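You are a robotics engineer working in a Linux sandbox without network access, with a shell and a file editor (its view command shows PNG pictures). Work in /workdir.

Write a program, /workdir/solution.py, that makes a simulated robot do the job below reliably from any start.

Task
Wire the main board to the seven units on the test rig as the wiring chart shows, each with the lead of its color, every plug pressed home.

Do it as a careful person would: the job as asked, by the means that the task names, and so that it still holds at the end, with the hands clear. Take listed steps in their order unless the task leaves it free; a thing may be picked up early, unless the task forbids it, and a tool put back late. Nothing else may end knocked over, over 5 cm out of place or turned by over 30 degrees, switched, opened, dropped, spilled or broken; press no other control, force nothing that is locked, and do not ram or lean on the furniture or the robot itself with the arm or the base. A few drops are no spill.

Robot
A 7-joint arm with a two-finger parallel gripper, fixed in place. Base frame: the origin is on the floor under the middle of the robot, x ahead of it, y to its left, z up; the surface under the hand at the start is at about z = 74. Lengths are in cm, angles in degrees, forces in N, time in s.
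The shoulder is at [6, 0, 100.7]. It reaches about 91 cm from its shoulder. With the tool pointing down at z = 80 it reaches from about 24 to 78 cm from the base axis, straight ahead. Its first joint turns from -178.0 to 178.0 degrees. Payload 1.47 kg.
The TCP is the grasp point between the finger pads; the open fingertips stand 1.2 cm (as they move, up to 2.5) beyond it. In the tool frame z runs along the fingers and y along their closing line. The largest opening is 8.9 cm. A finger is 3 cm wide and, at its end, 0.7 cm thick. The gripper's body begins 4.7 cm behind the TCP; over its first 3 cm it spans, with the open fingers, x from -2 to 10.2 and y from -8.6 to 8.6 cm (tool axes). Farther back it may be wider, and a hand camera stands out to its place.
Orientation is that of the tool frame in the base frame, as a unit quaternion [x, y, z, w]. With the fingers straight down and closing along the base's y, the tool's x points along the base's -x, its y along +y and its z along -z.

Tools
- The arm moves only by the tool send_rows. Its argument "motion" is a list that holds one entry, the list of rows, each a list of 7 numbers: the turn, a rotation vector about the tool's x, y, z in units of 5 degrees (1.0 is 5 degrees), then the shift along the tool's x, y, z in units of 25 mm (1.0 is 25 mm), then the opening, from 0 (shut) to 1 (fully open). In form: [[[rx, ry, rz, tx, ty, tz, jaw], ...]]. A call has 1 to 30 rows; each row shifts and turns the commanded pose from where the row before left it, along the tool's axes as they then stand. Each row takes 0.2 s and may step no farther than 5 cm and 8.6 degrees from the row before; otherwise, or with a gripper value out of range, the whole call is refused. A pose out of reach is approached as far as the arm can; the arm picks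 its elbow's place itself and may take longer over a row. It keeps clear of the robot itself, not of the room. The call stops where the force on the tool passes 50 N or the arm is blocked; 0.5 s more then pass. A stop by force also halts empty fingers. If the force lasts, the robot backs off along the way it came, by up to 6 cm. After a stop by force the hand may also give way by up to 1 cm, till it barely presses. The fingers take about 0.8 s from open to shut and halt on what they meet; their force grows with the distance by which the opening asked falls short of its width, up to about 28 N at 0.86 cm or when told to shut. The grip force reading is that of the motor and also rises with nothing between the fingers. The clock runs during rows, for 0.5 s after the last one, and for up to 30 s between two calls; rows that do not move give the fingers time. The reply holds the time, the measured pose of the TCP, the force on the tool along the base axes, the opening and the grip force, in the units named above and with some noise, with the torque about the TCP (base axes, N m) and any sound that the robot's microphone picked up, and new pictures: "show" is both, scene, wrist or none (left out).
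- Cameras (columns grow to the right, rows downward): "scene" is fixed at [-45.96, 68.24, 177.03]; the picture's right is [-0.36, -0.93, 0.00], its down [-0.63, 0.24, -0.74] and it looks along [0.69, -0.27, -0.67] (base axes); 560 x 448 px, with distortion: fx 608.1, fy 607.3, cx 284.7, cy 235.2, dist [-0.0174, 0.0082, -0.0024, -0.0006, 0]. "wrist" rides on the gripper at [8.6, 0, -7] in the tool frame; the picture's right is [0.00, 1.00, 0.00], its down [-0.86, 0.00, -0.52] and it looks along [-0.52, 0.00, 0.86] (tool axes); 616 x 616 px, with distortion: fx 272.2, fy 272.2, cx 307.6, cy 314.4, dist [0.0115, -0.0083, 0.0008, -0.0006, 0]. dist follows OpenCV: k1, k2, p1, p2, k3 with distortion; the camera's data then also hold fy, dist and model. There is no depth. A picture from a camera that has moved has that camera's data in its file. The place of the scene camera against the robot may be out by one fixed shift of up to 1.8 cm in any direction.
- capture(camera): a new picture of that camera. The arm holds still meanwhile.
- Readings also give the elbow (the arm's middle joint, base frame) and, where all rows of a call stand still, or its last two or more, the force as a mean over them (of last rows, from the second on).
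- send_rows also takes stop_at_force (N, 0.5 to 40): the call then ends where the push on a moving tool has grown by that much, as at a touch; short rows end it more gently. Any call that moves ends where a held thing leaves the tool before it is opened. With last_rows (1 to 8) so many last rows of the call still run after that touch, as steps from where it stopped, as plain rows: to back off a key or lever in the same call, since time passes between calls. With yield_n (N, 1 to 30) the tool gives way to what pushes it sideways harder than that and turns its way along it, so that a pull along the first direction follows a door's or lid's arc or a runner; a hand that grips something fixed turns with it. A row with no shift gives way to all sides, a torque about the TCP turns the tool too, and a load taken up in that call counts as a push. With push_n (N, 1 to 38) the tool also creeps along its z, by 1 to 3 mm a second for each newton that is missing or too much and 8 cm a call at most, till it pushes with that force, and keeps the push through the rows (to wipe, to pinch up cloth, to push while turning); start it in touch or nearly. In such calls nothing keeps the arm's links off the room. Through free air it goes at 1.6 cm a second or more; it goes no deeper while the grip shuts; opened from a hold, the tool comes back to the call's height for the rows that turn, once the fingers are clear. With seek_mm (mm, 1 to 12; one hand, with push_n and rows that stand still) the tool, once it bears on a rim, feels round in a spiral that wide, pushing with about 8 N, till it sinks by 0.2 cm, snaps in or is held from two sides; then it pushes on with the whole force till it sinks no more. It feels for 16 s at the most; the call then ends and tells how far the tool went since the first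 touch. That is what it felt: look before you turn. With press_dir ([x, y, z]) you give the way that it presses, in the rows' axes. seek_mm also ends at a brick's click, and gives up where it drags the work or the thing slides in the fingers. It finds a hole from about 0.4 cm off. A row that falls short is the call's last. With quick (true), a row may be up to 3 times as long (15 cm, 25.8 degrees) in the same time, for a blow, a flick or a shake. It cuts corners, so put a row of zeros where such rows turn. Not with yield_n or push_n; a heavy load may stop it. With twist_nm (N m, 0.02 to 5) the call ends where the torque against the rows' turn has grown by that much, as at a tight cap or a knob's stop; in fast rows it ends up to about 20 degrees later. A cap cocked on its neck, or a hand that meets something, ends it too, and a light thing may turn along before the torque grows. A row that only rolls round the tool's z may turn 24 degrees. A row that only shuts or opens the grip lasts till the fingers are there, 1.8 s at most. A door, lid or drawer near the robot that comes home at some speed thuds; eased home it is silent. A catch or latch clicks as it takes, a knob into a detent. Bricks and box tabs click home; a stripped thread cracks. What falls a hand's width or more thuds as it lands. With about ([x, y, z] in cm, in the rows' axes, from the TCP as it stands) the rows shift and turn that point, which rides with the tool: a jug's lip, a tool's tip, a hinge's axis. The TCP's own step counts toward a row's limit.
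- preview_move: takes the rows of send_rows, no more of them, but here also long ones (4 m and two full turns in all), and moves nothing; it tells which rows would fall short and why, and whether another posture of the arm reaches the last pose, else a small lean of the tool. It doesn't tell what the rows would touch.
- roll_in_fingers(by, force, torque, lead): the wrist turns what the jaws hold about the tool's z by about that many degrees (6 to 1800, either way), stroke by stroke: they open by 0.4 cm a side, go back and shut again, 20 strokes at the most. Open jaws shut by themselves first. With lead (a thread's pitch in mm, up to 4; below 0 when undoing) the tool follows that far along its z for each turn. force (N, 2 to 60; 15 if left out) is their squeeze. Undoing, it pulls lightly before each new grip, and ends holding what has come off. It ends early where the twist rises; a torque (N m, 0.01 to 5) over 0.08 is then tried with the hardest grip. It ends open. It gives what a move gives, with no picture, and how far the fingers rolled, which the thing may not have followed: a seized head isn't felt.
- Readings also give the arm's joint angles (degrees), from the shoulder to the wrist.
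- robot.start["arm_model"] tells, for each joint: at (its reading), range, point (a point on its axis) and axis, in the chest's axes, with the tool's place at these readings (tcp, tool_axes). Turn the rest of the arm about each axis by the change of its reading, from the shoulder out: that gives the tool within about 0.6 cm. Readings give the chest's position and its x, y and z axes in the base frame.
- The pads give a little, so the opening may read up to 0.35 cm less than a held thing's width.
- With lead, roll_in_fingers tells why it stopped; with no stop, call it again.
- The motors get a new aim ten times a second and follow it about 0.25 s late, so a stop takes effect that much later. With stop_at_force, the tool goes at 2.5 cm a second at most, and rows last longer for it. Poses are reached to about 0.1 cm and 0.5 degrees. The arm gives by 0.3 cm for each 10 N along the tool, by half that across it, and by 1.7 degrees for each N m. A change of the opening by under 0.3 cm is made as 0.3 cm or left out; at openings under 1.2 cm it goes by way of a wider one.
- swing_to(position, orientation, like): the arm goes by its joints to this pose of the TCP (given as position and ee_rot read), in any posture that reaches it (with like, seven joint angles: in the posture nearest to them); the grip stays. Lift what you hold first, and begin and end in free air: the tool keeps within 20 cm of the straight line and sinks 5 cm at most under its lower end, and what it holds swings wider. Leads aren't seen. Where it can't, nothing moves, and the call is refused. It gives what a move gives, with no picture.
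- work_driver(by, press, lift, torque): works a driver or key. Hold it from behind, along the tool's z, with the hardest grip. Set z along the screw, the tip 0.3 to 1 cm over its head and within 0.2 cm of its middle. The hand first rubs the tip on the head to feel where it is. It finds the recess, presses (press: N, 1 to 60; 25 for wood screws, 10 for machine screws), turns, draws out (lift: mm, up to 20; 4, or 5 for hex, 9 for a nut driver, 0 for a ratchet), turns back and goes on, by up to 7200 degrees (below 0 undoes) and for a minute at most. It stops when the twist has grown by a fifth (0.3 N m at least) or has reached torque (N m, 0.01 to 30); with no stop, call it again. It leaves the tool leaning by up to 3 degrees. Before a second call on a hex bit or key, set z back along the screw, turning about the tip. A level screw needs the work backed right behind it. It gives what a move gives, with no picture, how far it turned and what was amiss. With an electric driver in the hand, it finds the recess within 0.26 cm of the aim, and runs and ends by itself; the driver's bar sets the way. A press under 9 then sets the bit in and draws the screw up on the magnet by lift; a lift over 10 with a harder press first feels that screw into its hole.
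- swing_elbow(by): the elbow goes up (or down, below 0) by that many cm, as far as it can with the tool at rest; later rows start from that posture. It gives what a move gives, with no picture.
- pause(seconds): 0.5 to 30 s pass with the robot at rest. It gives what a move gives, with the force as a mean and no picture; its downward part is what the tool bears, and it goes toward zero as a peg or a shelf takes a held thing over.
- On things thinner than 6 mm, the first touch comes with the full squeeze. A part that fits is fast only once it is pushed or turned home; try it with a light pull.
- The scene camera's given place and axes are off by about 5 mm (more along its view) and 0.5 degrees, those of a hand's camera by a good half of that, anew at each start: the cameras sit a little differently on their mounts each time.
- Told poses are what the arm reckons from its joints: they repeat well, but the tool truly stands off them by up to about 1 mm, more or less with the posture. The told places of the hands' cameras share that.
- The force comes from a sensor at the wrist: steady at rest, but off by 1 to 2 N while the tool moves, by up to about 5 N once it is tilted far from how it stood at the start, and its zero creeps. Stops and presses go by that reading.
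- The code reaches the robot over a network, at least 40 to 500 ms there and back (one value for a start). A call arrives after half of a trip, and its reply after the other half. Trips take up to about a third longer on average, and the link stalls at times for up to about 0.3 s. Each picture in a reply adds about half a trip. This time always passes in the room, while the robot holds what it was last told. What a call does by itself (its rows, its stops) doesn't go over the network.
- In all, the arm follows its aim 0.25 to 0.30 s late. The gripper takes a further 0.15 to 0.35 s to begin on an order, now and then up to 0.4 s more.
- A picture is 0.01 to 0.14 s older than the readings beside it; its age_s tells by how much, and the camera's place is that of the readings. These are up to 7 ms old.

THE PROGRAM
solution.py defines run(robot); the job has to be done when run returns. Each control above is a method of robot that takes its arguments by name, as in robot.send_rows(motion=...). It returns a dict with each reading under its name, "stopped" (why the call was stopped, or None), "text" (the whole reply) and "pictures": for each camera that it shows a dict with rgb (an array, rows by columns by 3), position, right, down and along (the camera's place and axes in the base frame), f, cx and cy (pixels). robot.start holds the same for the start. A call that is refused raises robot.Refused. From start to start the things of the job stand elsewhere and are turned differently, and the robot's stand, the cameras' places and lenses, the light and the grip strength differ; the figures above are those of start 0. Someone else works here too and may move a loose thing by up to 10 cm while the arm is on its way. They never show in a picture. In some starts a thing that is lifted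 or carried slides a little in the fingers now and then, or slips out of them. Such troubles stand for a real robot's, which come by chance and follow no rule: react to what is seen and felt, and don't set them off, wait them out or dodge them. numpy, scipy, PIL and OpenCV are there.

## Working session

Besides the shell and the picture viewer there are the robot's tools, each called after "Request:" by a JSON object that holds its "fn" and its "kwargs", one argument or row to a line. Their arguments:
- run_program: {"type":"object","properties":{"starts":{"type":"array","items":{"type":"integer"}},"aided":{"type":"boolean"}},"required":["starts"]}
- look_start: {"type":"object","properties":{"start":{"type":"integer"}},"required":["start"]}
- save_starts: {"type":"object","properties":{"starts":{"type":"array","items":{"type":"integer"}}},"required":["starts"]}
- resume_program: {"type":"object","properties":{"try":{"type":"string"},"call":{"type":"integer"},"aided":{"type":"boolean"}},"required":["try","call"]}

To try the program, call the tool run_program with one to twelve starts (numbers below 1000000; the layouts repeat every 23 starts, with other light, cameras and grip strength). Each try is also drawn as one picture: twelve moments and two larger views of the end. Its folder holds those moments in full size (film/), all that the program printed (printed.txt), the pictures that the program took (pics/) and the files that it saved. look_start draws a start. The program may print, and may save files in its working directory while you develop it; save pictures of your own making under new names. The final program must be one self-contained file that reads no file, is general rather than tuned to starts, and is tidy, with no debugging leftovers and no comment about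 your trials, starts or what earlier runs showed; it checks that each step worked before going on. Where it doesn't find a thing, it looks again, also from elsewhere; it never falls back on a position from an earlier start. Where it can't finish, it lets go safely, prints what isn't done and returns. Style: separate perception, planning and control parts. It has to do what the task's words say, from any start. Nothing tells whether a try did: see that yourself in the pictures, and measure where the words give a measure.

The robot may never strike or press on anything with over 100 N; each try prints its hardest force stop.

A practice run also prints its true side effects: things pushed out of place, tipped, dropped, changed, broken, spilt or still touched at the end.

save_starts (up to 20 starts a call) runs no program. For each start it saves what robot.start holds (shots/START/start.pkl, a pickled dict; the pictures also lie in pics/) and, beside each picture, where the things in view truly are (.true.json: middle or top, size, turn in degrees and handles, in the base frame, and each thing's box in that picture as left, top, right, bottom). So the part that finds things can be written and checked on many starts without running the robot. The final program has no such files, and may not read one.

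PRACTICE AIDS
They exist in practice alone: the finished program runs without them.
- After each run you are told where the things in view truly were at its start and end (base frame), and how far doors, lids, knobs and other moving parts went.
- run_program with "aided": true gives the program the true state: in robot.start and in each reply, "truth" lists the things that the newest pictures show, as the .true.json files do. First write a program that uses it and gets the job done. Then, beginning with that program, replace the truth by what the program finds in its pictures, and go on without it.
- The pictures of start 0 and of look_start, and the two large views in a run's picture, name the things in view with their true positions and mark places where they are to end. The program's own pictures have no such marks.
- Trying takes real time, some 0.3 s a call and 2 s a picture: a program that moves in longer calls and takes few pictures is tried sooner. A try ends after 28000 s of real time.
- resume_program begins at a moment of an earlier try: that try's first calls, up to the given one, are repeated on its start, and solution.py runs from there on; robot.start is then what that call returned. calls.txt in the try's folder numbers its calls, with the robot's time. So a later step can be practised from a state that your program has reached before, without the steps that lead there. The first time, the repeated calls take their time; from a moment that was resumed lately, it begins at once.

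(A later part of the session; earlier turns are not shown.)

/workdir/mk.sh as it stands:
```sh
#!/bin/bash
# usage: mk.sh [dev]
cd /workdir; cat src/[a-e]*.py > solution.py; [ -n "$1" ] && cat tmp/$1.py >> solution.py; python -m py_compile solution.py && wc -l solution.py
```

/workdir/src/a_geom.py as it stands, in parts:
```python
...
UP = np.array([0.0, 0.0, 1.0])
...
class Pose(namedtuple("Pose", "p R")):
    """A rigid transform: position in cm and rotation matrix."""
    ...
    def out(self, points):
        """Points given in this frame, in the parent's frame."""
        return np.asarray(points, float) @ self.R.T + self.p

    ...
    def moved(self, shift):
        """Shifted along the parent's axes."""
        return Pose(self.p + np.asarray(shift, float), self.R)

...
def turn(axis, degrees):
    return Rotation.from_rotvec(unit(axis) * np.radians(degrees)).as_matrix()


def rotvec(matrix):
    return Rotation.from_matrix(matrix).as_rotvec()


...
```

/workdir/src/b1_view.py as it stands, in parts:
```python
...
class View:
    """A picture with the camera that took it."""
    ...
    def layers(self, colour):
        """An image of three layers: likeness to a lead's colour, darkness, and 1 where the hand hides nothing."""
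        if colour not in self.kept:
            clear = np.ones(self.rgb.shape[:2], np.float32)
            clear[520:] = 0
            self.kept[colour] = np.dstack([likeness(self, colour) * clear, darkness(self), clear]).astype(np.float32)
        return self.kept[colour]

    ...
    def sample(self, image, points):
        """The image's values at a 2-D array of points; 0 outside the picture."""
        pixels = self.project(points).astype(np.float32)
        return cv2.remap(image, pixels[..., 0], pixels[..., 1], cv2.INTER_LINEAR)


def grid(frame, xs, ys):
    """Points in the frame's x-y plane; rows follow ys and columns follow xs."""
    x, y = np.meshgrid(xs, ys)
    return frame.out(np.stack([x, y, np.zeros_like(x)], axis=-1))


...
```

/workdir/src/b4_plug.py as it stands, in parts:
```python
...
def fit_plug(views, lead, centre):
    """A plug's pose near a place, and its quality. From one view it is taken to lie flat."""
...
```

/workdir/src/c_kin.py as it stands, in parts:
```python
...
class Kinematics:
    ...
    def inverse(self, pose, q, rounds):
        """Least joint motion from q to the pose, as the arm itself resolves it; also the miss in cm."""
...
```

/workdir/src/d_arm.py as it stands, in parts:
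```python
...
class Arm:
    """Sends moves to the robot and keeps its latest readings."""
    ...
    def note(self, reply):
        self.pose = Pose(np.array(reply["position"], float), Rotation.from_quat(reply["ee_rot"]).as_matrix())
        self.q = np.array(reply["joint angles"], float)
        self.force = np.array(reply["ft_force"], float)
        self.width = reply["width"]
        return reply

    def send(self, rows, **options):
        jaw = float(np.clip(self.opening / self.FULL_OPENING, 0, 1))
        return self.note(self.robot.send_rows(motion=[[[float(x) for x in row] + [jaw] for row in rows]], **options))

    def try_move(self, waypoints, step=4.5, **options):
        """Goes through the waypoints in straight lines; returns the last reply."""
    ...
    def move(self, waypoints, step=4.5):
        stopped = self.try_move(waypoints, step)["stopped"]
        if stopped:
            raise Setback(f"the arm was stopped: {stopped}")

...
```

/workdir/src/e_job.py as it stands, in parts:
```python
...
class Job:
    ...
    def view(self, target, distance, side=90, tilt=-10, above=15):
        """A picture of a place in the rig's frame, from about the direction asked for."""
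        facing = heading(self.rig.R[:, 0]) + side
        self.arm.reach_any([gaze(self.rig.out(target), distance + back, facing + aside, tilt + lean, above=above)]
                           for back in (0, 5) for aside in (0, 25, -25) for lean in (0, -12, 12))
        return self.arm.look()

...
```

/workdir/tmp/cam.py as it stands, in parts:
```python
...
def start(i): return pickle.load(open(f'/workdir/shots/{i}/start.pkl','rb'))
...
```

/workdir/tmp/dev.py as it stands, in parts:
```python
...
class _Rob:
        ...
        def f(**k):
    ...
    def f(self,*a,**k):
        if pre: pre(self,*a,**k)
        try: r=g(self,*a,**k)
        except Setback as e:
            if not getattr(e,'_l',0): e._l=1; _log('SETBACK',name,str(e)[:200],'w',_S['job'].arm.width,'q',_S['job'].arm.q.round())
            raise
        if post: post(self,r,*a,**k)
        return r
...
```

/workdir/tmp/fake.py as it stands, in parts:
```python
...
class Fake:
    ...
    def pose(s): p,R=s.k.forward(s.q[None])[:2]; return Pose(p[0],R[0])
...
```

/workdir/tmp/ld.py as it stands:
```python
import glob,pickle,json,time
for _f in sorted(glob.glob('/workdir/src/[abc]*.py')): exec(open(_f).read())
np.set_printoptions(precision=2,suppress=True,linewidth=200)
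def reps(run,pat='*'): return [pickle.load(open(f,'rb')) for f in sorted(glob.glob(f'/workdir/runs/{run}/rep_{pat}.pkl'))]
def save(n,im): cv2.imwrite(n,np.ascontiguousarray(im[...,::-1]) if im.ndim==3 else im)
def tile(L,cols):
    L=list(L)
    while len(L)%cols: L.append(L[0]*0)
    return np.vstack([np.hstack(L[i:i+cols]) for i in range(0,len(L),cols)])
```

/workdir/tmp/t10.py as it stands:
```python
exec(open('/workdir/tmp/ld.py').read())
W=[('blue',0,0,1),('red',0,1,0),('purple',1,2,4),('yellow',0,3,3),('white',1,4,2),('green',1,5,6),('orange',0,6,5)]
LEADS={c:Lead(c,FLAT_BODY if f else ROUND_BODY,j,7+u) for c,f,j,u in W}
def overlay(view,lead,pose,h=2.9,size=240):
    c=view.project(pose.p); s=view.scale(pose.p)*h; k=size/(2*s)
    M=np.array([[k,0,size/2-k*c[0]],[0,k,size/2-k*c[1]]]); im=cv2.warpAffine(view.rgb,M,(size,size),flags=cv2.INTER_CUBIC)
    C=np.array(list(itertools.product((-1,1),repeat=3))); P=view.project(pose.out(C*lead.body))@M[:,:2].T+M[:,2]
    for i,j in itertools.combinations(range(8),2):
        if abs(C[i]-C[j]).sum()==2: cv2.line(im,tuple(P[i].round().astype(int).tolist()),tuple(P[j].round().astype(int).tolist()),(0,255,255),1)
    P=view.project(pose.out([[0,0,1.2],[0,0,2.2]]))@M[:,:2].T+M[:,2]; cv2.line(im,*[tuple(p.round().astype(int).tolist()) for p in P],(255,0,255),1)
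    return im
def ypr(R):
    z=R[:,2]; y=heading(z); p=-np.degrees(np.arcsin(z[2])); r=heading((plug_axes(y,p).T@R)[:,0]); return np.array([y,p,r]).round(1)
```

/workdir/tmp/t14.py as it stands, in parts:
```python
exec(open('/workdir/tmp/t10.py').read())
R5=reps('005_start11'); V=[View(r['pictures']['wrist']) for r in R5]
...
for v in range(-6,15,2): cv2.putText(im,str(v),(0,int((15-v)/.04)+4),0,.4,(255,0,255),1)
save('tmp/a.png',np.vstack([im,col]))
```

```bash
cd /workdir; grep -v swing runs/007_start1/log.txt | cut -c1-230 | head -90
```

```text
[9 17s] rig [ 44.69 -14.08  74.06] -89.8 mount [ 0.17 -0.24 -0.29] [0.03 0.06 0.08] [('blue', 1, 0), ('red', 0, 0), ('purple', 4, 1), ('yellow', 3, 0), ('white', 2, 1), ('green', 6, 1), ('orange', 5, 0)]
[14 24s] scan (-36, 6) {'blue': ([[-39.0, -8.0], [-35.0, 21.0]], 0.0), 'white': ([[-27.0, 15.0], [-29.0, -13.0]], 0.0), 'green': ([[-46.0, -16.0], [-48.0, 13.0]], 0.0), 'orange': ([[-35.0, -17.0], [-34.0, 12.0]], 0.09)}
[18 33s] scan (36, 6) {'red': ([[35.0, -9.0], [32.0, 19.0]], 0.0), 'purple': ([[41.0, -8.0], [43.0, 20.0]], 0.0), 'yellow': ([[28.0, -13.0], [28.0, 15.0]], 0.0)}
[18 33s] == connect_board purple
[23 41s] inspect purple [43.14 20.26  0.46] [85. -4. 71.] | err [-0.03 -0.09  0.02] dpitch 4 dyaw -1
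[23 41s] SETBACK approach the arm finds no grip on the purple plug w 8.88 q [-85.  71.  60.  65. -40.  45. -35.]
[25 44s] == connect_board purple
[30 50s] inspect purple [43.12 20.27  0.51] [86. -5. 71.] | err [-0.02 -0.03  0.  ] dpitch 5 dyaw -1
[30 50s] SETBACK approach the arm finds no grip on the purple plug w 8.88 q [-86.  72.  63.  66. -44.  46. -33.]
[32 54s] == connect_board white
[38 64s] inspect white [-27.16  15.3    0.65] [ 86.  -3. -12.] | err [-0.08 -0.19  0.  ] dpitch 3 dyaw 0
[39 68s] approach plug [-27.16  15.3    0.65] [86. -3.  0.] lean 60 w 1.8 open 3.4
[44 73s] grasped plug [-27.04  15.29   0.65] [86. -3.  0.] lean 60 w 1.8 open 3.4 width 1.83 | err [-0.12 -0.29  0.  ] dpitch 3 dyaw -1
[47 84s] carried to [3.6 0.  5. ] side 0
[48 84s] inhand w 1.83 | err [-0.11  0.11  0.02] dpitch -4 dyaw -90 q [-28.  14. -11. 115.  27.  74.  37.]
[50 87s]   > stopped in row 5: the force on the tool changed by as much as was aske heard None went None F [0.5, -0.5, 1.3] w 1.83
[51 91s]   > stopped in row 3: it sank and bears again, or is held from two sides;  heard snap went [0.01, -0.17, -1.08] F [1.8, 0.6, 1.8] w 1.8
[51 91s] HOME off [ 0.   -0.01 -0.04]
[53 95s] == connect_unit white
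[58 103s] inspect white [-15.58  -8.65   1.33] [ 55. -30. -10.] | err [-0.17 -0.09 -0.35] dpitch 58 dyaw -5
[58 103s] SETBACK approach the arm finds no grip on the white plug w 2.61 q [ 110.  -35. -116.  117.  -19.   87. -117.]
[60 108s] == connect_unit white
[65 114s] inspect white [-15.59  -8.66   1.34] [ 56. -31. -10.] | err [-0.18 -0.08 -0.35] dpitch 59 dyaw -6
[65 114s] SETBACK approach the arm finds no grip on the white plug w 3.39 q [ 110.  -35. -116.  117.  -19.   87. -116.]
[67 119s] == connect_board green
[73 129s] inspect green [-47.74  12.55   0.45] [94. -9. 90.] 
[77 141s] approach plug [-47.74  12.55   0.45] [94. -9.  0.] lean 64 w 1.2 open 2.8
[83 147s] SETBACK grasp the fingers did not close squarely on the green plug w 1.83 q [-70. -95. 114. 130.  10. -32.  91.]
[85 151s] == connect_board green
[91 159s] inspect green [-46.82   8.32   0.49] [96. -5. 88.] 
[92 162s] approach plug [-46.82   8.32   0.49] [96. -5. -2.] lean 60 w 1.2 open 2.8
[97 167s] SETBACK grasp the fingers did not close squarely on the green plug w 1.8 q [   0.   42.   47.  133. -139.   71.  144.]
[99 171s] == connect_board yellow
[105 180s] inspect yellow [27.73 15.54  0.56] [92. -3. -4.] | err [ 0.09 -0.15 -0.1 ] dpitch 3 dyaw -1
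[108 187s] approach plug [27.73 15.54  0.56] [92. -3. -4.] lean 60 w 1.4 open 3.0
[113 192s] grasped plug [27.79 15.47  0.56] [90. -3. -4.] lean 60 w 1.4 open 3.0 width 1.44 | err [ 0.09 -0.21 -0.04] dpitch 3 dyaw 1
[116 202s] carried to [0. 0. 5.] side 0
[117 202s] inhand w 1.44 | err [ 0.05 -0.02  0.05] dpitch -2 dyaw 57 q [-149.  -31.  104.  118.   49.   86.   23.]
[119 205s]   > stopped in row 4: the force on the tool changed by as much as was aske heard None went None F [-0.4, 0.3, 1.6] w 1.41
[120 214s]   > stopped in row 3: it sank and bears again, or is held from two sides;  heard None went [-0.27, 0.11, -0.43] F [-0.3, 1.0, 1.7] w 1.41
[122 216s]   > stopped in row 4: the force on the tool changed by as much as was aske heard None went None F [0.2, 0.4, 1.3] w 1.41
[123 225s]   > stopped in row 3: it sank and bears again, or is held from two sides;  heard None went [-0.13, 0.03, -0.23] F [-0.4, 1.2, 2.9] w 1.41
[123 225s] SETBACK press_home the plug did not snap in w 1.41 q [-153.  -38.  111.  121.   57.   82.   15.]
[125 228s] == connect_board yellow
[140 248s] SETBACK inspect the yellow plug was not found w 2.19 q [-76.  63.  40.  58.   4.  72. -64.]
[142 252s] == connect_board blue
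[146 259s] inspect blue [-35.29  20.63   0.57] [82. -3. 92.] | err [-0.13 -0.06  0.01] dpitch 3 dyaw 1
[149 266s] approach plug [-35.29  20.63   0.57] [82. -3.  2.] lean 60 w 1.4 open 3.0
[154 271s] grasped plug [-35.3   20.64   0.57] [84. -3.  2.] lean 60 w 1.4 open 3.0 width 1.44 | err [ 0.06 -0.12  0.  ] dpitch 3 dyaw -1
[157 282s] carried to [-10.8  -0.    5. ] side 180
[158 282s] inhand w 1.44 | err [ 0.09  0.01 -0.03] dpitch -2 dyaw 48 q [ 24.  -4. -11. 138. -36.  58. -54.]
[160 286s]   > stopped in row 4: the force on the tool changed by as much as was aske heard None went None F [-0.5, 0.0, 0.5] w 1.41
[161 290s]   > stopped in row 3: it sank and bears again, or is held from two sides;  heard snap went [0.08, 0.14, -0.79] F [-0.1, -0.5, 1.7] w 1.41
[161 290s] HOME off [-0.05  0.06 -0.  ]
[163 294s] == connect_unit blue
[169 302s] inspect blue [  5.58 -10.14   1.18] [-85.  29.  13.] | err [ 0.08 -0.02 -0.04] dpitch 1 dyaw 63
[170 305s] approach plug [  5.58 -10.14   1.18] [-85.  29.  13.] lean 60 w 1.4 open 3.0
[175 311s] grasped plug [  5.61 -10.09   1.22] [-83.  28.  14.] lean 60 w 1.4 open 3.0 width 1.41 | err [0.08 0.02 0.02] dpitch 2 dyaw 61
[177 315s] carried to [-12.8   6.8   4.6] side -90
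[178 315s] inhand w 1.41 | err [0.06 0.11 0.02] dpitch -1 dyaw -34 q [ 105.   57. -110.  149.   83.   52.  122.]
[180 319s]   > stopped in row 5: the force on the tool changed by as much as was aske heard None went None F [0.6, -0.4, 2.2] w 1.41
[181 322s]   > stopped in row 3: it sank and bears again, or is held from two sides;  heard snap went [-0.04, -0.01, -0.79] F [1.6, 0.3, 2.0] w 1.41
[181 322s] HOME off [-0.05  0.07 -0.02]
[187 332s] scan (-36, 6) {'yellow': ([[-16.0, -13.0], [28.0, -13.0]], 0.0), 'green': ([[-47.0, 8.0], [-46.0, -16.0]], 0.0), 'orange': ([[-35.0, -17.0], [-34.0, 12.0]], 0.0)}
[187 332s] == connect_board orange
[192 339s] inspect orange [-34.06  11.9    0.55] [87. -3. 93.] 
[196 346s] approach plug [-34.06  11.9    0.55] [87. -3.  3.] lean 60 w 1.4 open 3.0
[201 352s] grasped plug [-34.04  11.92   0.55] [88. -3.  3.] lean 60 w 1.4 open 3.0 width 1.44 
[204 361s] carried to [10.8  0.   5. ] side 0
[205 361s] inhand w 1.41  q [ 76. -83. -83. 100. -52.  97.  89.]
[207 365s]   > stopped in row 4: the force on the tool changed by as much as was aske heard None went None F [0.5, 0.2, 0.8] w 1.41
[208 368s]   > stopped in row 3: it sank and bears again, or is held from two sides;  heard None went [0.07, -0.22, -0.67] F [1.1, 0.6, 1.5] w 1.41
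[210 371s]   > stopped in row 4: the force on the tool changed by as much as was aske heard None went None F [0.3, 0.0, 0.8] w 1.41
[211 377s]   > stopped in row 3: it sank and bears again, or is held from two sides;  heard None went [0.0, -0.42, -0.57] F [0.6, 0.4, 1.1] w 1.41
[211 377s] SETBACK press_home the plug did not snap in w 1.41 q [ 77. -89. -91.  95. -51.  94.  83.]
[213 380s] == connect_board orange
[228 401s] SETBACK inspect the orange plug was not found w 2.19 q [117. -80. -93. 108. -52.  67. -62.]
[230 405s] == connect_board red
[234 412s] inspect red [32.41 19.05  0.54] [94. -4. 86.] | err [-0.1  -0.11 -0.02] dpitch 4 dyaw -1
[237 419s] approach plug [32.41 19.05  0.54] [94. -4. -4.] lean 60 w 1.4 open 3.0
[242 424s] grasped plug [32.45 19.05  0.54] [94. -4. -4.] lean 60 w 1.4 open 3.0 width 1.41 | err [ 0.11 -0.15 -0.02] dpitch 4 dyaw 0
[245 434s] carried to [-7.2 -0.   5. ] side 180
[246 434s] inhand w 1.41 | err [ 0.22  0.06 -0.1 ] dpitch -3 dyaw -32 q [  98.   62.  -96.  139.   39.   57. -116.]
[248 437s]   > stopped in row 4: the force on the tool changed by as much as was aske heard None went None F [0.7, 0.0, 2.4] w 1.41
[251 456s]   > stopped in row 2: the force on the tool changed by as much as was aske heard None went None F [2.0, -0.4, 0.6] w 1.41
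[252 470s]   > stopped in row 3: it sank and bears again, or is held from two sides;  heard None went [0.38, 0.0, -0.51] F [0.3, -0.6, 3.2] w 1.41
[252 470s] SETBACK press_home the plug did not snap in w 1.41 q [  94.   57.  -83.  142.   40.   44. -114.]
[254 474s] == connect_board red
[268 492s] SETBACK inspect the red plug was not found w 2.19 q [ 110.  -48. -153.   79.   16.   46.  -81.]
[270 496s] end [0, 4, 8]
```

```bash
cd /workdir; cat >> tmp/t10.py <<'E'
def loadv(run,n):
    d=pickle.load(open(f'/workdir/runs/{run}/v{n:03d}.pkl','rb')); p=d['pic']; p['rgb']=cv2.imdecode(p['rgb'],1)
    v=View(p,d['mount'] and Pose(*d['mount'])); v.truth=d['truth'] or []; v.rig=d['rig'] and Pose(*d['rig']); v.tool=Pose(*d['tool']); return v
def vs(run): return sorted(int(f[-7:-4]) for f in glob.glob(f'/workdir/runs/{run}/v*.pkl'))
def layer_ov(view,lead,pose,size=240):
    import copy; v=copy.copy(view); L=view.layers(lead.colour); v.rgb=(np.dstack([L[...,0],L[...,0],np.maximum(L[...,0],L[...,1])])*255).astype(np.uint8); return overlay(v,lead,pose,size=size)
E
cat > tmp/t15.py <<'E'
exec(open('/workdir/tmp/t10.py').read())
run='007_start1'; N=vs(run); print(N); L=[]
for c,n,p in (('purple',23,[43.1,20.2,.6]),('green',73,[-47.7,12.5,.6]),('white',58,[-15.6,-8.7,1.3]),('yellow',105,[27.7,15.5,.7])):
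    i=N.index(n); V=[loadv(run,N[i-1]),loadv(run,n)]; pose,q=fit_plug(V,LEADS[c],V[0].rig.out(p)); print(c,ypr(pose.R),q)
    L+=[f(v,LEADS[c],pose,size=300) for v in V for f in (overlay,layer_ov)]
save('tmp/a.png',tile(L,4))
E
python tmp/t15.py
```

```text
[3, 5, 7, 9, 14, 18, 21, 23, 28, 30, 36, 38, 41, 43, 48, 56, 58, 63, 65, 71, 73, 79, 81, 89, 91, 94, 96, 103, 105, 110, 112, 117, 128, 130, 134, 136, 138, 140, 144, 146, 151, 153, 158, 167, 169, 172, 174, 178, 187, 190, 192, 198, 200, 205, 216, 218, 222, 224, 226, 228, 232, 234, 239, 241, 246, 258, 260, 262, 264, 266, 268]
purple [-4.4 -4.2 71.5] 0.958718599584783
green [ 4.  -9.3 90.4] 0.9725274194227561
white [-34.5 -30.6  -9.8] 0.6132821818911582
yellow [ 1.8 -2.6 -3.8] 0.9237463348058728
```

View /workdir/tmp/a.png

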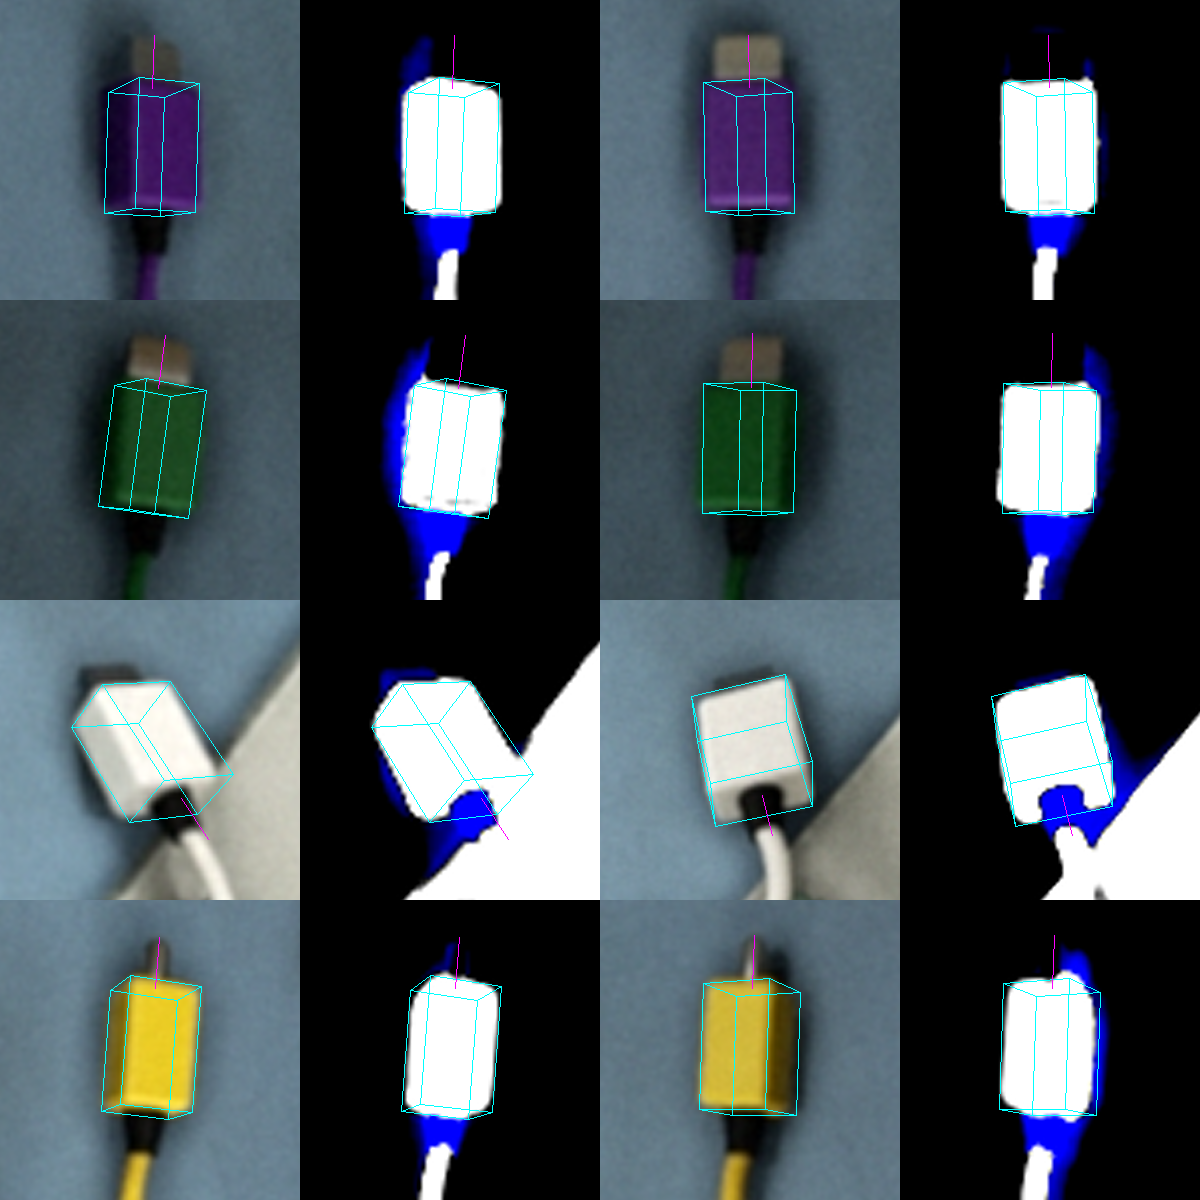

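```bash
cd /workdir; grep -v swing runs/007_start11/log.txt | grep -E "==|grasped|inhand|>|HOME|carried|SETB" | sed 's/stopped in row/row/; s/the force on the tool changed by as much as was aske/touch/; s/it sank and bears again, or is held from two sides;/sank/' | cut -c1-175; sed -n 116,125p runs/007_start1/calls.txt
```

```text
[18 29s] == connect_board purple
[30 46s] grasped plug [34.97 13.01  0.52] [94. -5.  8.] lean 60 w 1.8 open 3.4 width 1.88 | err [0.03 0.18 0.04] dpitch 5 dyaw -1
[33 55s] carried to [-3.6  0.   5. ] side 180
[34 55s] inhand w 1.83 | err [ 0.01  0.02 -0.  ] dpitch -4 dyaw -75 q [ 146.  -31. -129.  104.  -56.   75.  -50.]
[36 58s]   > row 4: touch heard None went None F [0.1, 0.2, 0.7] w 1.83
[37 64s]   > row 3: sank  heard None went [0.06, 0.59, -1.17] F [0.0, -0.7, 0.1] w 1.81
[39 67s]   > row 5: touch heard None went None F [-0.4, 0.1, 0.1] w 1.81
[40 75s]   > row 3: sank  heard None went [0.03, 0.36, -0.59] F [-0.5, -0.2, 0.6] w 1.81
[40 75s] SETBACK press_home the plug did not snap in w 1.81 q [ 152.  -42. -132.  103.  -68.   79.  -40.]
[42 78s] == connect_board purple
[56 96s] SETBACK inspect the purple plug was not found w 2.6 q [ 100.  -77. -108.   65.  -49.   53.  -41.]
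[58 99s] == connect_board white
[73 122s] SETBACK grasp the fingers did not close squarely on the white plug w 1.83 q [   5.   50.   17.   96. -157.   34.  146.]
[75 126s] == connect_board white
[88 144s] SETBACK grasp the fingers did not close squarely on the white plug w 1.88 q [   4.   50.   19.   97. -155.   37.  144.]
[90 148s] == connect_board green
[104 166s] grasped plug [-43.03  12.3    0.47] [97. -1.  3.] lean 60 w 1.8 open 3.4 width 1.83 
[104 166s] SETBACK carry the arm finds no way on with the plug w 1.83 q [ 65.  69. -40. 100.  20. -28.  37.]
[106 170s] == connect_board green
[110 174s] SETBACK approach the arm finds no grip on the green plug w 2.65 q [ 15.  32.  18. 112.  47.  -2. -23.]
[112 177s] == connect_board yellow
[124 193s] grasped plug [31.08 10.89  0.5 ] [82. -2. -2.] lean 60 w 1.4 open 3.0 width 1.4 | err [ 0.13  0.07 -0.03] dpitch 2 dyaw 0
[127 202s] carried to [0. 0. 5.] side 0
[128 202s] inhand w 1.4 | err [0.13 0.06 0.03] dpitch -2 dyaw 27 q [-59.  37.  46.  96.   4.  66.  71.]
[130 204s]   > row 4: touch heard None went None F [0.4, -0.4, 0.4] w 1.4
[133 225s]   > row 5: touch heard None went None F [0.3, -0.7, 0.0] w 1.4
[134 231s]   > row 3: sank  heard None went [-0.01, -0.39, -0.63] F [0.3, -0.4, -0.2] w 1.4
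[134 231s] SETBACK press_home the plug did not snap in w 1.4 q [-57.  47.  41.  93.   6.  64.  63.]
[136 235s] == connect_board yellow
[150 253s] SETBACK inspect the yellow plug was not found w 2.2 q [-78.  73.  62.  60. -22.  60. -39.]
[152 257s] == connect_board blue
[164 274s] grasped plug [-40.19  23.67   0.56] [93. -2.  3.] lean 60 w 1.4 open 3.0 width 1.44 | err [0.08 0.1  0.01] dpitch 2 dyaw -1
[167 285s] carried to [-10.8  -0.    5. ] side 180
[168 285s] inhand w 1.44 | err [ 0.08  0.   -0.03] dpitch -2 dyaw 0 q [ 151.  -38. -123.   99.  -58.   84.  -44.]
[170 288s]   > row 4: touch heard None went None F [-0.4, -0.7, -0.3] w 1.4
[171 292s]   > row 3: sank  heard snap went [0.07, 0.14, -0.81] F [-0.7, -1.3, 0.6] w 1.4
[171 292s] HOME off [0.02 0.02 0.02]
[173 295s] == connect_unit blue
[185 311s] grasped plug [  5.69 -10.19   0.99] [-83.  16.   7.] lean 60 w 1.4 open 3.0 width 1.44 | err [ 0.05 -0.   -0.06] dpitch 0 dyaw 67
[187 315s] carried to [-12.8   6.8   4.6] side -90
[188 315s] inhand w 1.4 | err [0.06 0.06 0.03] dpitch 0 dyaw -41 q [ 70.  27. -68. 122.  52.  23. 147.]
[190 318s]   > row 4: touch heard None went None F [1.2, -2.0, -0.2] w 1.4
[191 322s]   > row 3: sank  heard snap went [-0.03, -0.02, -0.76] F [1.3, -0.7, 0.1] w 1.4
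[191 322s] HOME off [ 0.06  0.04 -0.06]
[197 332s] == connect_board orange
[210 348s] grasped plug [-33.49  21.94   0.56] [94. -3.  4.] lean 60 w 1.4 open 3.0 width 1.44 
[213 357s] carried to [10.8  0.   5. ] side -30
[214 357s] inhand w 1.4  q [  3.  33. -45.  99.  56.  73.  56.]
[216 360s]   > row 4: touch heard None went None F [2.8, -2.3, 0.2] w 1.4
[217 364s]   > row 3: sank  heard snap went [0.04, -0.2, -0.92] F [0.8, -1.0, -0.4] w 1.4
[217 364s] HOME off [0.08 0.09 0.  ]
[219 367s] == connect_unit orange
[233 385s] grasped plug [-5.47 -9.    1.02] [-112.   29.    3.] lean 60 w 1.4 open 2.3 width 1.4 
[235 390s] carried to [12.8  6.8  4.6] side -90
[236 390s] inhand w 1.4  q [ -90.   56.   81.  110.  -69.   43. -162.]
[238 393s]   > row 5: touch heard None went None F [2.9, -0.4, 0.3] w 1.4
[239 397s]   > row 3: sank  heard snap went [0.01, 0.02, -0.8] F [1.0, -0.1, 1.4] w 1.4
[239 397s] HOME off [ 0.03  0.16 -0.1 ]
[244 406s] == connect_board red
[254 420s] grasped plug [25.83 20.56  0.41] [101.  -3.  -2.] lean 50 w 1.4 open 3.0 width 1.44 | err [ 0.22  0.11 -0.02] dpitch 3 dyaw 0
[257 430s] carried to [-7.2  0.   5. ] side 180
[258 430s] inhand w 1.4 | err [ 0.29 -0.1   0.02] dpitch -3 dyaw 23 q [ -8.  29.  28. 100. -52.  78. -48.]
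[260 432s]   > row 3: touch heard None went None F [0.2, -0.8, -0.2] w 1.4
[261 442s]   > row 3: sank  heard None went [0.23, -0.22, -0.43] F [-0.6, -1.0, 1.1] w 1.44
[263 444s]   > row 4: touch heard None went None F [-0.2, -0.8, -0.1] w 1.44
[264 462s] SETBACK press_home the plug did not snap in w 1.44 q [ -5.  34.  24. 105. -57.  70. -44.]
[266 466s] == connect_board red
[274 477s] SETBACK inspect the arm finds no pose from which to look w 2.2 q [-41.  46.  14.  86.  37.  21. -32.]
116 201.9 s send_rows
117 202.1 s capture
118 203.7 s send_rows
119 205.2 s send_rows
120 213.9 s send_rows
121 214.9 s send_rows
122 216.4 s send_rows
123 224.7 s send_rows
124 226.2 s send_rows
125 228.2 s send_rows
```

```bash
cd /workdir; cat > tmp/e6.py <<'E'

def run(robot):
    np.set_printoptions(precision=2,suppress=True,linewidth=220)
    a=Arm.__new__(Arm); a.robot=robot; a.opening=0; a.mount=None; a.note(robot.start); print('arm_model' in robot.start, robot.start['gripper_force'])
    base=a.pose.moved(-7*UP); a.move([base.moved(1.3*UP)],step=2.5); cmd=a.pose
    def tr(r): return [(t['centre'],t['yaw'],t['tilt']) for t in r['truth'] if t['name']=='purple plug' and t['centre'][2]>77]
    for i in range(14):
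        r=a.send([np.r_[0,0,0,a.pose.R.T@(-UP*0.15)/2.5],np.zeros(6),np.zeros(6)],show='wrist')
        print(round(1.3-.15*(i+1),2),a.pose.p-base.p,np.degrees(rotvec(a.pose.R@base.R.T)),r.get('mean force'),r['width'],r.get('heard'),tr(r))
        if r.get('heard'): break
    for i in range(10):
        r=a.send([np.r_[0,0,0,a.pose.R.T@(UP*0.15)/2.5],np.zeros(6),np.zeros(6)],show='wrist' if i%3==0 else 'none')
        print('up',a.pose.p-base.p,r.get('mean force'),r.get('heard'),tr(r) if i%3==0 else '')
E
./mk.sh e6
```

```text
1332 solution.py
```

Request:
{"fn": "resume_program", "kwargs": {
  "try": "007_start11",
  "call": 33,
  "aided": true
}}

```text
start 11: the program ran to its end; ended at 86 s after 25 calls; force stops 0; side effects: mb purple lead b is still touched; picture: runs/008_start11/film.png
truly, at the start (base frame, cm): red lead middle [66.1, -37.4, 74.3]; red plug middle [52.1, -40.2, 74.7], turned -80.0 degrees; red plug middle [80.2, -34.9, 74.7], turned -79.0 degrees; blue lead middle [69.2, 31.0, 74.3]; blue plug middle [54.9, 30.7, 74.7], turned -89.0 degrees; blue plug middle [83.5, 31.1, 74.7], turned -89.0 degrees; white lead middle [62.2, 20.8, 74.3]; white plug middle [48.1, 18.7, 74.6], turned -82.0 degrees; white plug middle [76.4, 22.7, 74.6], turned -82.0 degrees; yellow lead middle [56.4, -38.0, 74.5]; yellow plug middle [42.2, -36.1, 74.7], turned -98.0 degrees; yellow plug middle [70.5, -40.1, 74.7], turned -98.0 degrees; purple lead middle [58.4, -44.7, 74.3]; purple plug middle [44.1, -45.5, 74.6], turned -87.0 degrees; purple plug middle [72.7, -44.1, 74.6], turned -87.0 degrees; orange lead middle [68.5, 24.4, 74.3]
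truly, at the end (base frame, cm): red lead middle [66.1, -37.4, 74.3]; red plug middle [52.1, -40.2, 74.7], turned -80.0 degrees; red plug middle [80.2, -34.9, 74.7], turned -79.0 degrees; blue lead middle [69.2, 31.0, 74.3]; blue plug middle [54.9, 30.7, 74.7], turned -89.0 degrees; blue plug middle [83.5, 31.1, 74.7], turned -89.0 degrees; white lead middle [62.2, 20.8, 74.3]; white plug middle [48.1, 18.7, 74.6], turned -82.0 degrees; white plug middle [76.4, 22.7, 74.6], turned -82.0 degrees; yellow lead middle [56.4, -38.0, 74.5]; yellow plug middle [42.2, -36.1, 74.7], turned -98.0 degrees; yellow plug middle [70.5, -40.1, 74.7], turned -98.0 degrees; purple lead middle [55.6, -11.9, 81.7]; purple plug middle [49.7, -22.6, 75.1], turned -31.0 degrees; purple plug middle [59.7, -5.3, 80.4], turned 0.0 degrees; orange lead middle [68.5, 24.4, 74.3]
True 25.0
1.15 [-0.03  0.    1.17] [-0.06  0.21 -0.14] [-0.25, 0.16, -0.28] 1.83 None [([59.8, -5.2, 80.1], 5.0, 5)]
1.0 [-0.04 -0.01  1.07] [-0.06  0.21 -0.14] [-0.29, -0.01, -0.29] 1.83 None [([59.8, -5.2, 80.0], 5.0, 5)]
0.85 [-0.04 -0.01  0.92] [-0.08  0.24 -0.06] [-0.58, -0.02, 1.22] 1.83 None [([59.8, -5.2, 79.9], 5.0, 5)]
0.7 [-0.04  0.    0.91] [-0.16  0.11 -0.2 ] [-1.64, -0.17, 4.17] 1.83 None [([59.8, -5.2, 79.9], 5.0, 5)]
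0.55 [-0.02  0.03  0.9 ] [-0.31  0.12 -0.2 ] [-2.49, -0.2, 6.05] 1.83 None [([59.8, -5.2, 79.9], 4.0, 6)]
0.4 [0.02 0.12 0.88] [-0.41  0.06 -0.1 ] [-3.34, 0.88, 9.36] 1.83 None [([59.8, -5.1, 79.9], 4.0, 7)]
0.25 [0.04 0.15 0.87] [-0.49  0.09 -0.28] [-3.85, 0.97, 11.0] 1.83 None [([59.8, -5.1, 79.9], 4.0, 7)]
0.1 [0.11 0.28 0.83] [-0.67 -0.04 -0.16] [-4.72, 1.59, 13.76] 1.83 None [([59.9, -5.0, 79.9], 3.0, 10)]
-0.05 [0.14 0.38 0.79] [-0.57 -0.1  -0.06] [-5.11, 2.46, 15.4] 1.83 None [([59.9, -4.9, 79.9], 2.0, 12)]
-0.2 [0.13 0.45 0.75] [-0.67 -0.15  0.04] [-5.25, 3.52, 16.83] 1.81 None [([59.9, -4.9, 79.9], 1.0, 14)]
-0.35 [0.17 0.58 0.67] [-0.57 -0.1  -0.06] [-6.04, 5.07, 17.95] 1.81 None [([60.0, -4.8, 79.8], 1.0, 16)]
-0.5 [0.16 0.77 0.47] [-0.34 -0.29  0.16] [-4.95, 6.7, 17.46] 1.81 None [([59.9, -4.6, 79.8], 0.0, 21)]
-0.65 [0.15 0.85 0.34] [-0.34 -0.29  0.16] [-4.28, 7.78, 16.74] 1.81 None [([59.9, -4.5, 79.7], 0.0, 25)]
-0.8 [0.15 0.91 0.18] [-0.34 -0.25  0.32] [-3.57, 8.27, 15.77] 1.81 None [([60.0, -4.5, 79.7], 0.0, 29)]
up [0.19 0.69 0.01] [-0.93, 6.33, 10.76] None [([60.0, -4.7, 79.6], 0.0, 32)]
up [0.18 0.68 0.03] [1.82, 6.05, 7.43] None 
up [0.17 0.66 0.04] [2.6, 6.07, 5.52] None 
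up [-0.05  0.02 -0.09] [-0.9, 0.82, 3.53] None [([59.7, -5.3, 79.6], 0.0, 34)]
up [-0.06  0.   -0.07] [0.06, 0.18, 1.03] None 
up [-0.05  0.01  0.04] [-0.22, 0.03, -0.25] None 
up [-0.05  0.01  0.27] [-0.1, 0.08, -0.22] None [([59.7, -5.3, 79.9], 0.0, 33)]
up [-0.05  0.01  0.34] [-0.2, 0.04, -0.37] None 
up [-0.06 -0.01  0.56] [-0.14, 0.02, -0.31] None 
up [-0.02 -0.01  0.72] [-0.21, 0.08, -0.51] None [([59.7, -5.3, 80.4], 0.0, 33)]
```

```bash
cd /workdir; cat > tmp/e6.py <<'E'

def run(robot):
    np.set_printoptions(precision=2,suppress=True,linewidth=220)
    a=Arm.__new__(Arm); a.robot=robot; a.opening=0; a.mount=None; a.note(robot.start)
    def tr(r): return [(t['centre'],t['yaw'],t['tilt']) for t in r['truth'] if t['name']=='purple plug' and t['centre'][2]>77]
    c=np.array([59.8,-5.23,86.0]); goal=np.array([59.67,-5.33,79.0])
    base=Pose(goal,turn([1,0,0],4.5))@Pose(c,np.eye(3)).inverse()@a.pose
    def go(d,show='none'):
        r=a.try_move([base.moved(d)],step=2.5,show=show); return r
    def probe(dx,dy):
        go([dx,dy,1.3]); r=a.try_move([base.moved([dx,dy,0])],step=0.15,stop_at_force=2.5)
        print('probe',dx,dy,a.pose.p-base.p,r['ft_force'],r.get('heard'),bool(r['stopped'])); a.move([a.pose.moved(UP*(1.3-(a.pose.p-base.p)[2]))])
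    print(tr(go([0,0,1.5],'wrist')))
    for d in ((0,0),(0.1,0),(-.1,0),(.2,0),(-.2,0),(0,.1),(0,-.1),(0,.2),(0,-.2),(0,.35),(0,-.35)): probe(*d)
    print(tr(go([0,0,1.15],'wrist')))
    for i in range(12):
        r=a.send([np.r_[0,0,0,a.pose.R.T@(-UP*0.15)/2.5],np.zeros(6),np.zeros(6)],show='wrist' if i%2 else 'none')
        print(round(1.15-.15*(i+1),2),a.pose.p-base.p,r.get('mean force'),r.get('heard'),tr(r) if i%2 else '')
        if r.get('heard'): break
    for i in range(12):
        r=a.send([np.r_[0,0,0,a.pose.R.T@(UP*0.15)/2.5],np.zeros(6),np.zeros(6)],show='wrist' if i%3==2 else 'none')
        print('up',a.pose.p-base.p,r.get('mean force'),r.get('heard'),tr(r) if i%3==2 else '')
E
./mk.sh e6
cat > tmp/t16.py <<'E'
exec(open('/workdir/tmp/t10.py').read())
L=[]
for run,n in (('007_start1',14),('007_start11',5)):
  v=loadv(run,n)
  for s in (1,-1):
    F=v.tool@Pose(np.array([0,s*4.44,0]),np.column_stack([[1,0,0],[0,0,1],[0,-1,0]]))
    im=v.sample(v.rgb,grid(F,np.arange(-3,3,.02),np.arange(3,-6,-.02))); im=np.ascontiguousarray((255*(im/255.)**.5).astype(np.uint8))
    for x in (-1.5,0,1.5): cv2.line(im,(int((x+3)/.02),0),(int((x+3)/.02),450),(255,0,0),1)
    for z in (1.2,0,-2,-4): cv2.line(im,(0,int((3-z)/.02)),(300,int((3-z)/.02)),(255,0,0),1)
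    L.append(im)
save('tmp/a.png',np.hstack(L))
E
python tmp/t16.py
```

```text
1341 solution.py
```

Request:
{"fn": "resume_program", "kwargs": {
  "try": "007_start11",
  "call": 33,
  "aided": true
}}

```text
start 11: the program ran to its end; ended at 123 s after 59 calls; force stops 0; side effects: mb purple lead b is still touched; picture: runs/009_start11/film.png
truly, at the start (base frame, cm): red lead middle [66.1, -37.4, 74.3]; red plug middle [52.1, -40.2, 74.7], turned -80.0 degrees; red plug middle [80.2, -34.9, 74.7], turned -79.0 degrees; blue lead middle [69.2, 31.0, 74.3]; blue plug middle [54.9, 30.7, 74.7], turned -89.0 degrees; blue plug middle [83.5, 31.1, 74.7], turned -89.0 degrees; white lead middle [62.2, 20.8, 74.3]; white plug middle [48.1, 18.7, 74.6], turned -82.0 degrees; white plug middle [76.4, 22.7, 74.6], turned -82.0 degrees; yellow lead middle [56.4, -38.0, 74.5]; yellow plug middle [42.2, -36.1, 74.7], turned -98.0 degrees; yellow plug middle [70.5, -40.1, 74.7], turned -98.0 degrees; purple lead middle [58.4, -44.7, 74.3]; purple plug middle [44.1, -45.5, 74.6], turned -87.0 degrees; purple plug middle [72.7, -44.1, 74.6], turned -87.0 degrees; orange lead middle [68.5, 24.4, 74.3]
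truly, at the end (base frame, cm): red lead middle [66.1, -37.4, 74.3]; red plug middle [52.1, -40.2, 74.7], turned -80.0 degrees; red plug middle [80.2, -34.9, 74.7], turned -79.0 degrees; blue lead middle [69.2, 31.0, 74.3]; blue plug middle [54.9, 30.7, 74.7], turned -89.0 degrees; blue plug middle [83.5, 31.1, 74.7], turned -89.0 degrees; white lead middle [62.2, 20.8, 74.3]; white plug middle [48.1, 18.7, 74.6], turned -82.0 degrees; white plug middle [76.4, 22.7, 74.6], turned -82.0 degrees; yellow lead middle [56.4, -38.0, 74.5]; yellow plug middle [42.2, -36.1, 74.7], turned -98.0 degrees; yellow plug middle [70.5, -40.1, 74.7], turned -98.0 degrees; purple lead middle [55.7, -13.1, 81.8]; purple plug middle [49.3, -23.4, 75.1], turned -36.0 degrees; purple plug middle [59.6, -5.5, 80.4], turned -1.0 degrees; orange lead middle [68.5, 24.4, 74.3]
[([59.6, -5.3, 80.5], 5.0, 2)]
probe 0 0 [0.04 0.04 0.85] [0.0, -0.1, 0.8] None True
probe 0.1 0 [ 0.1  -0.01  0.91] [0.0, 0.1, 0.2] None True
probe -0.1 0 [-0.07  0.04  0.81] [-0.2, 0.1, 0.2] None True
probe 0.2 0 [ 0.13 -0.    0.89] [-0.4, 0.4, 0.2] None True
probe -0.2 0 [-0.1   0.03  0.84] [0.2, -0.1, 0.4] None True
probe 0 0.1 [0.   0.17 0.81] [-0.3, -0.2, 0.9] None True
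probe 0 -0.1 [-0.01 -0.05  0.91] [-0.4, 0.1, 0.7] None True
probe 0 0.2 [0.01 0.29 0.78] [-0.6, 0.2, 0.6] None True
probe 0 -0.2 [ 0.06 -0.16  0.91] [-0.2, 0.0, -0.1] None True
probe 0 0.35 [0.05 0.29 0.76] [0.2, -0.1, 0.1] None True
probe 0 -0.35 [ 0.   -0.33  0.89] [-0.4, 0.3, 0.3] None True
[([59.7, -5.4, 80.2], 3.0, 7)]
1.0 [-0.01  0.02  0.96] [-0.15, 0.04, -0.28] None 
0.85 [0.01 0.02 0.89] [-0.11, 0.18, 0.01] None [([59.7, -5.4, 79.9], 3.0, 7)]
0.7 [0.06 0.02 0.88] [-1.66, 0.52, 3.36] None 
0.55 [0.05 0.08 0.84] [-2.3, 0.41, 5.49] None [([59.7, -5.4, 79.9], 3.0, 8)]
0.4 [0.06 0.09 0.84] [-2.39, 1.4, 7.29] None 
0.25 [0.14 0.15 0.82] [-2.94, 1.77, 10.04] None [([59.8, -5.3, 79.9], 2.0, 10)]
0.1 [0.15 0.19 0.79] [-3.14, 2.03, 11.9] None 
-0.05 [0.16 0.29 0.73] [-3.81, 2.58, 12.96] None [([59.8, -5.2, 79.8], 1.0, 13)]
-0.2 [0.19 0.46 0.63] [-4.74, 4.23, 14.36] None 
-0.35 [0.2  0.47 0.62] [-5.61, 5.1, 15.79] None [([59.8, -5.1, 79.8], 0.0, 17)]
-0.5 [0.21 0.61 0.53] [-6.17, 6.13, 17.8] None 
-0.65 [0.21 0.71 0.47] [-6.01, 6.87, 18.15] None [([59.8, -4.9, 79.7], -1.0, 22)]
up [0.2  0.72 0.45] [-5.44, 7.55, 15.44] None 
up [0.2  0.71 0.46] [-4.71, 7.55, 13.75] None 
up [0.19 0.69 0.47] [-3.03, 7.56, 10.17] None [([59.8, -4.9, 79.7], -1.0, 22)]
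up [0.19 0.67 0.48] [-2.12, 7.62, 8.22] None 
up [0.18 0.62 0.47] [-0.71, 6.4, 6.28] None 
up [0.14 0.36 0.56] [-0.68, 4.17, 4.72] None [([59.8, -5.1, 79.8], 0.0, 18)]
up [0.11 0.04 0.58] [-0.45, 1.39, 2.56] None 
up [ 0.02 -0.04  0.6 ] [-0.12, 0.02, 0.56] None 
up [0.01 0.01 0.69] [-0.41, 0.12, -0.34] None [([59.6, -5.5, 79.9], -1.0, 17)]
up [-0.01  0.02  0.93] [-0.4, -0.03, -0.37] None 
up [-0.03  0.01  1.  ] [-0.41, -0.03, -0.46] None 
up [-0.01  0.02  1.2 ] [-0.35, -0.14, -0.47] None [([59.6, -5.5, 80.5], -1.0, 17)]
```

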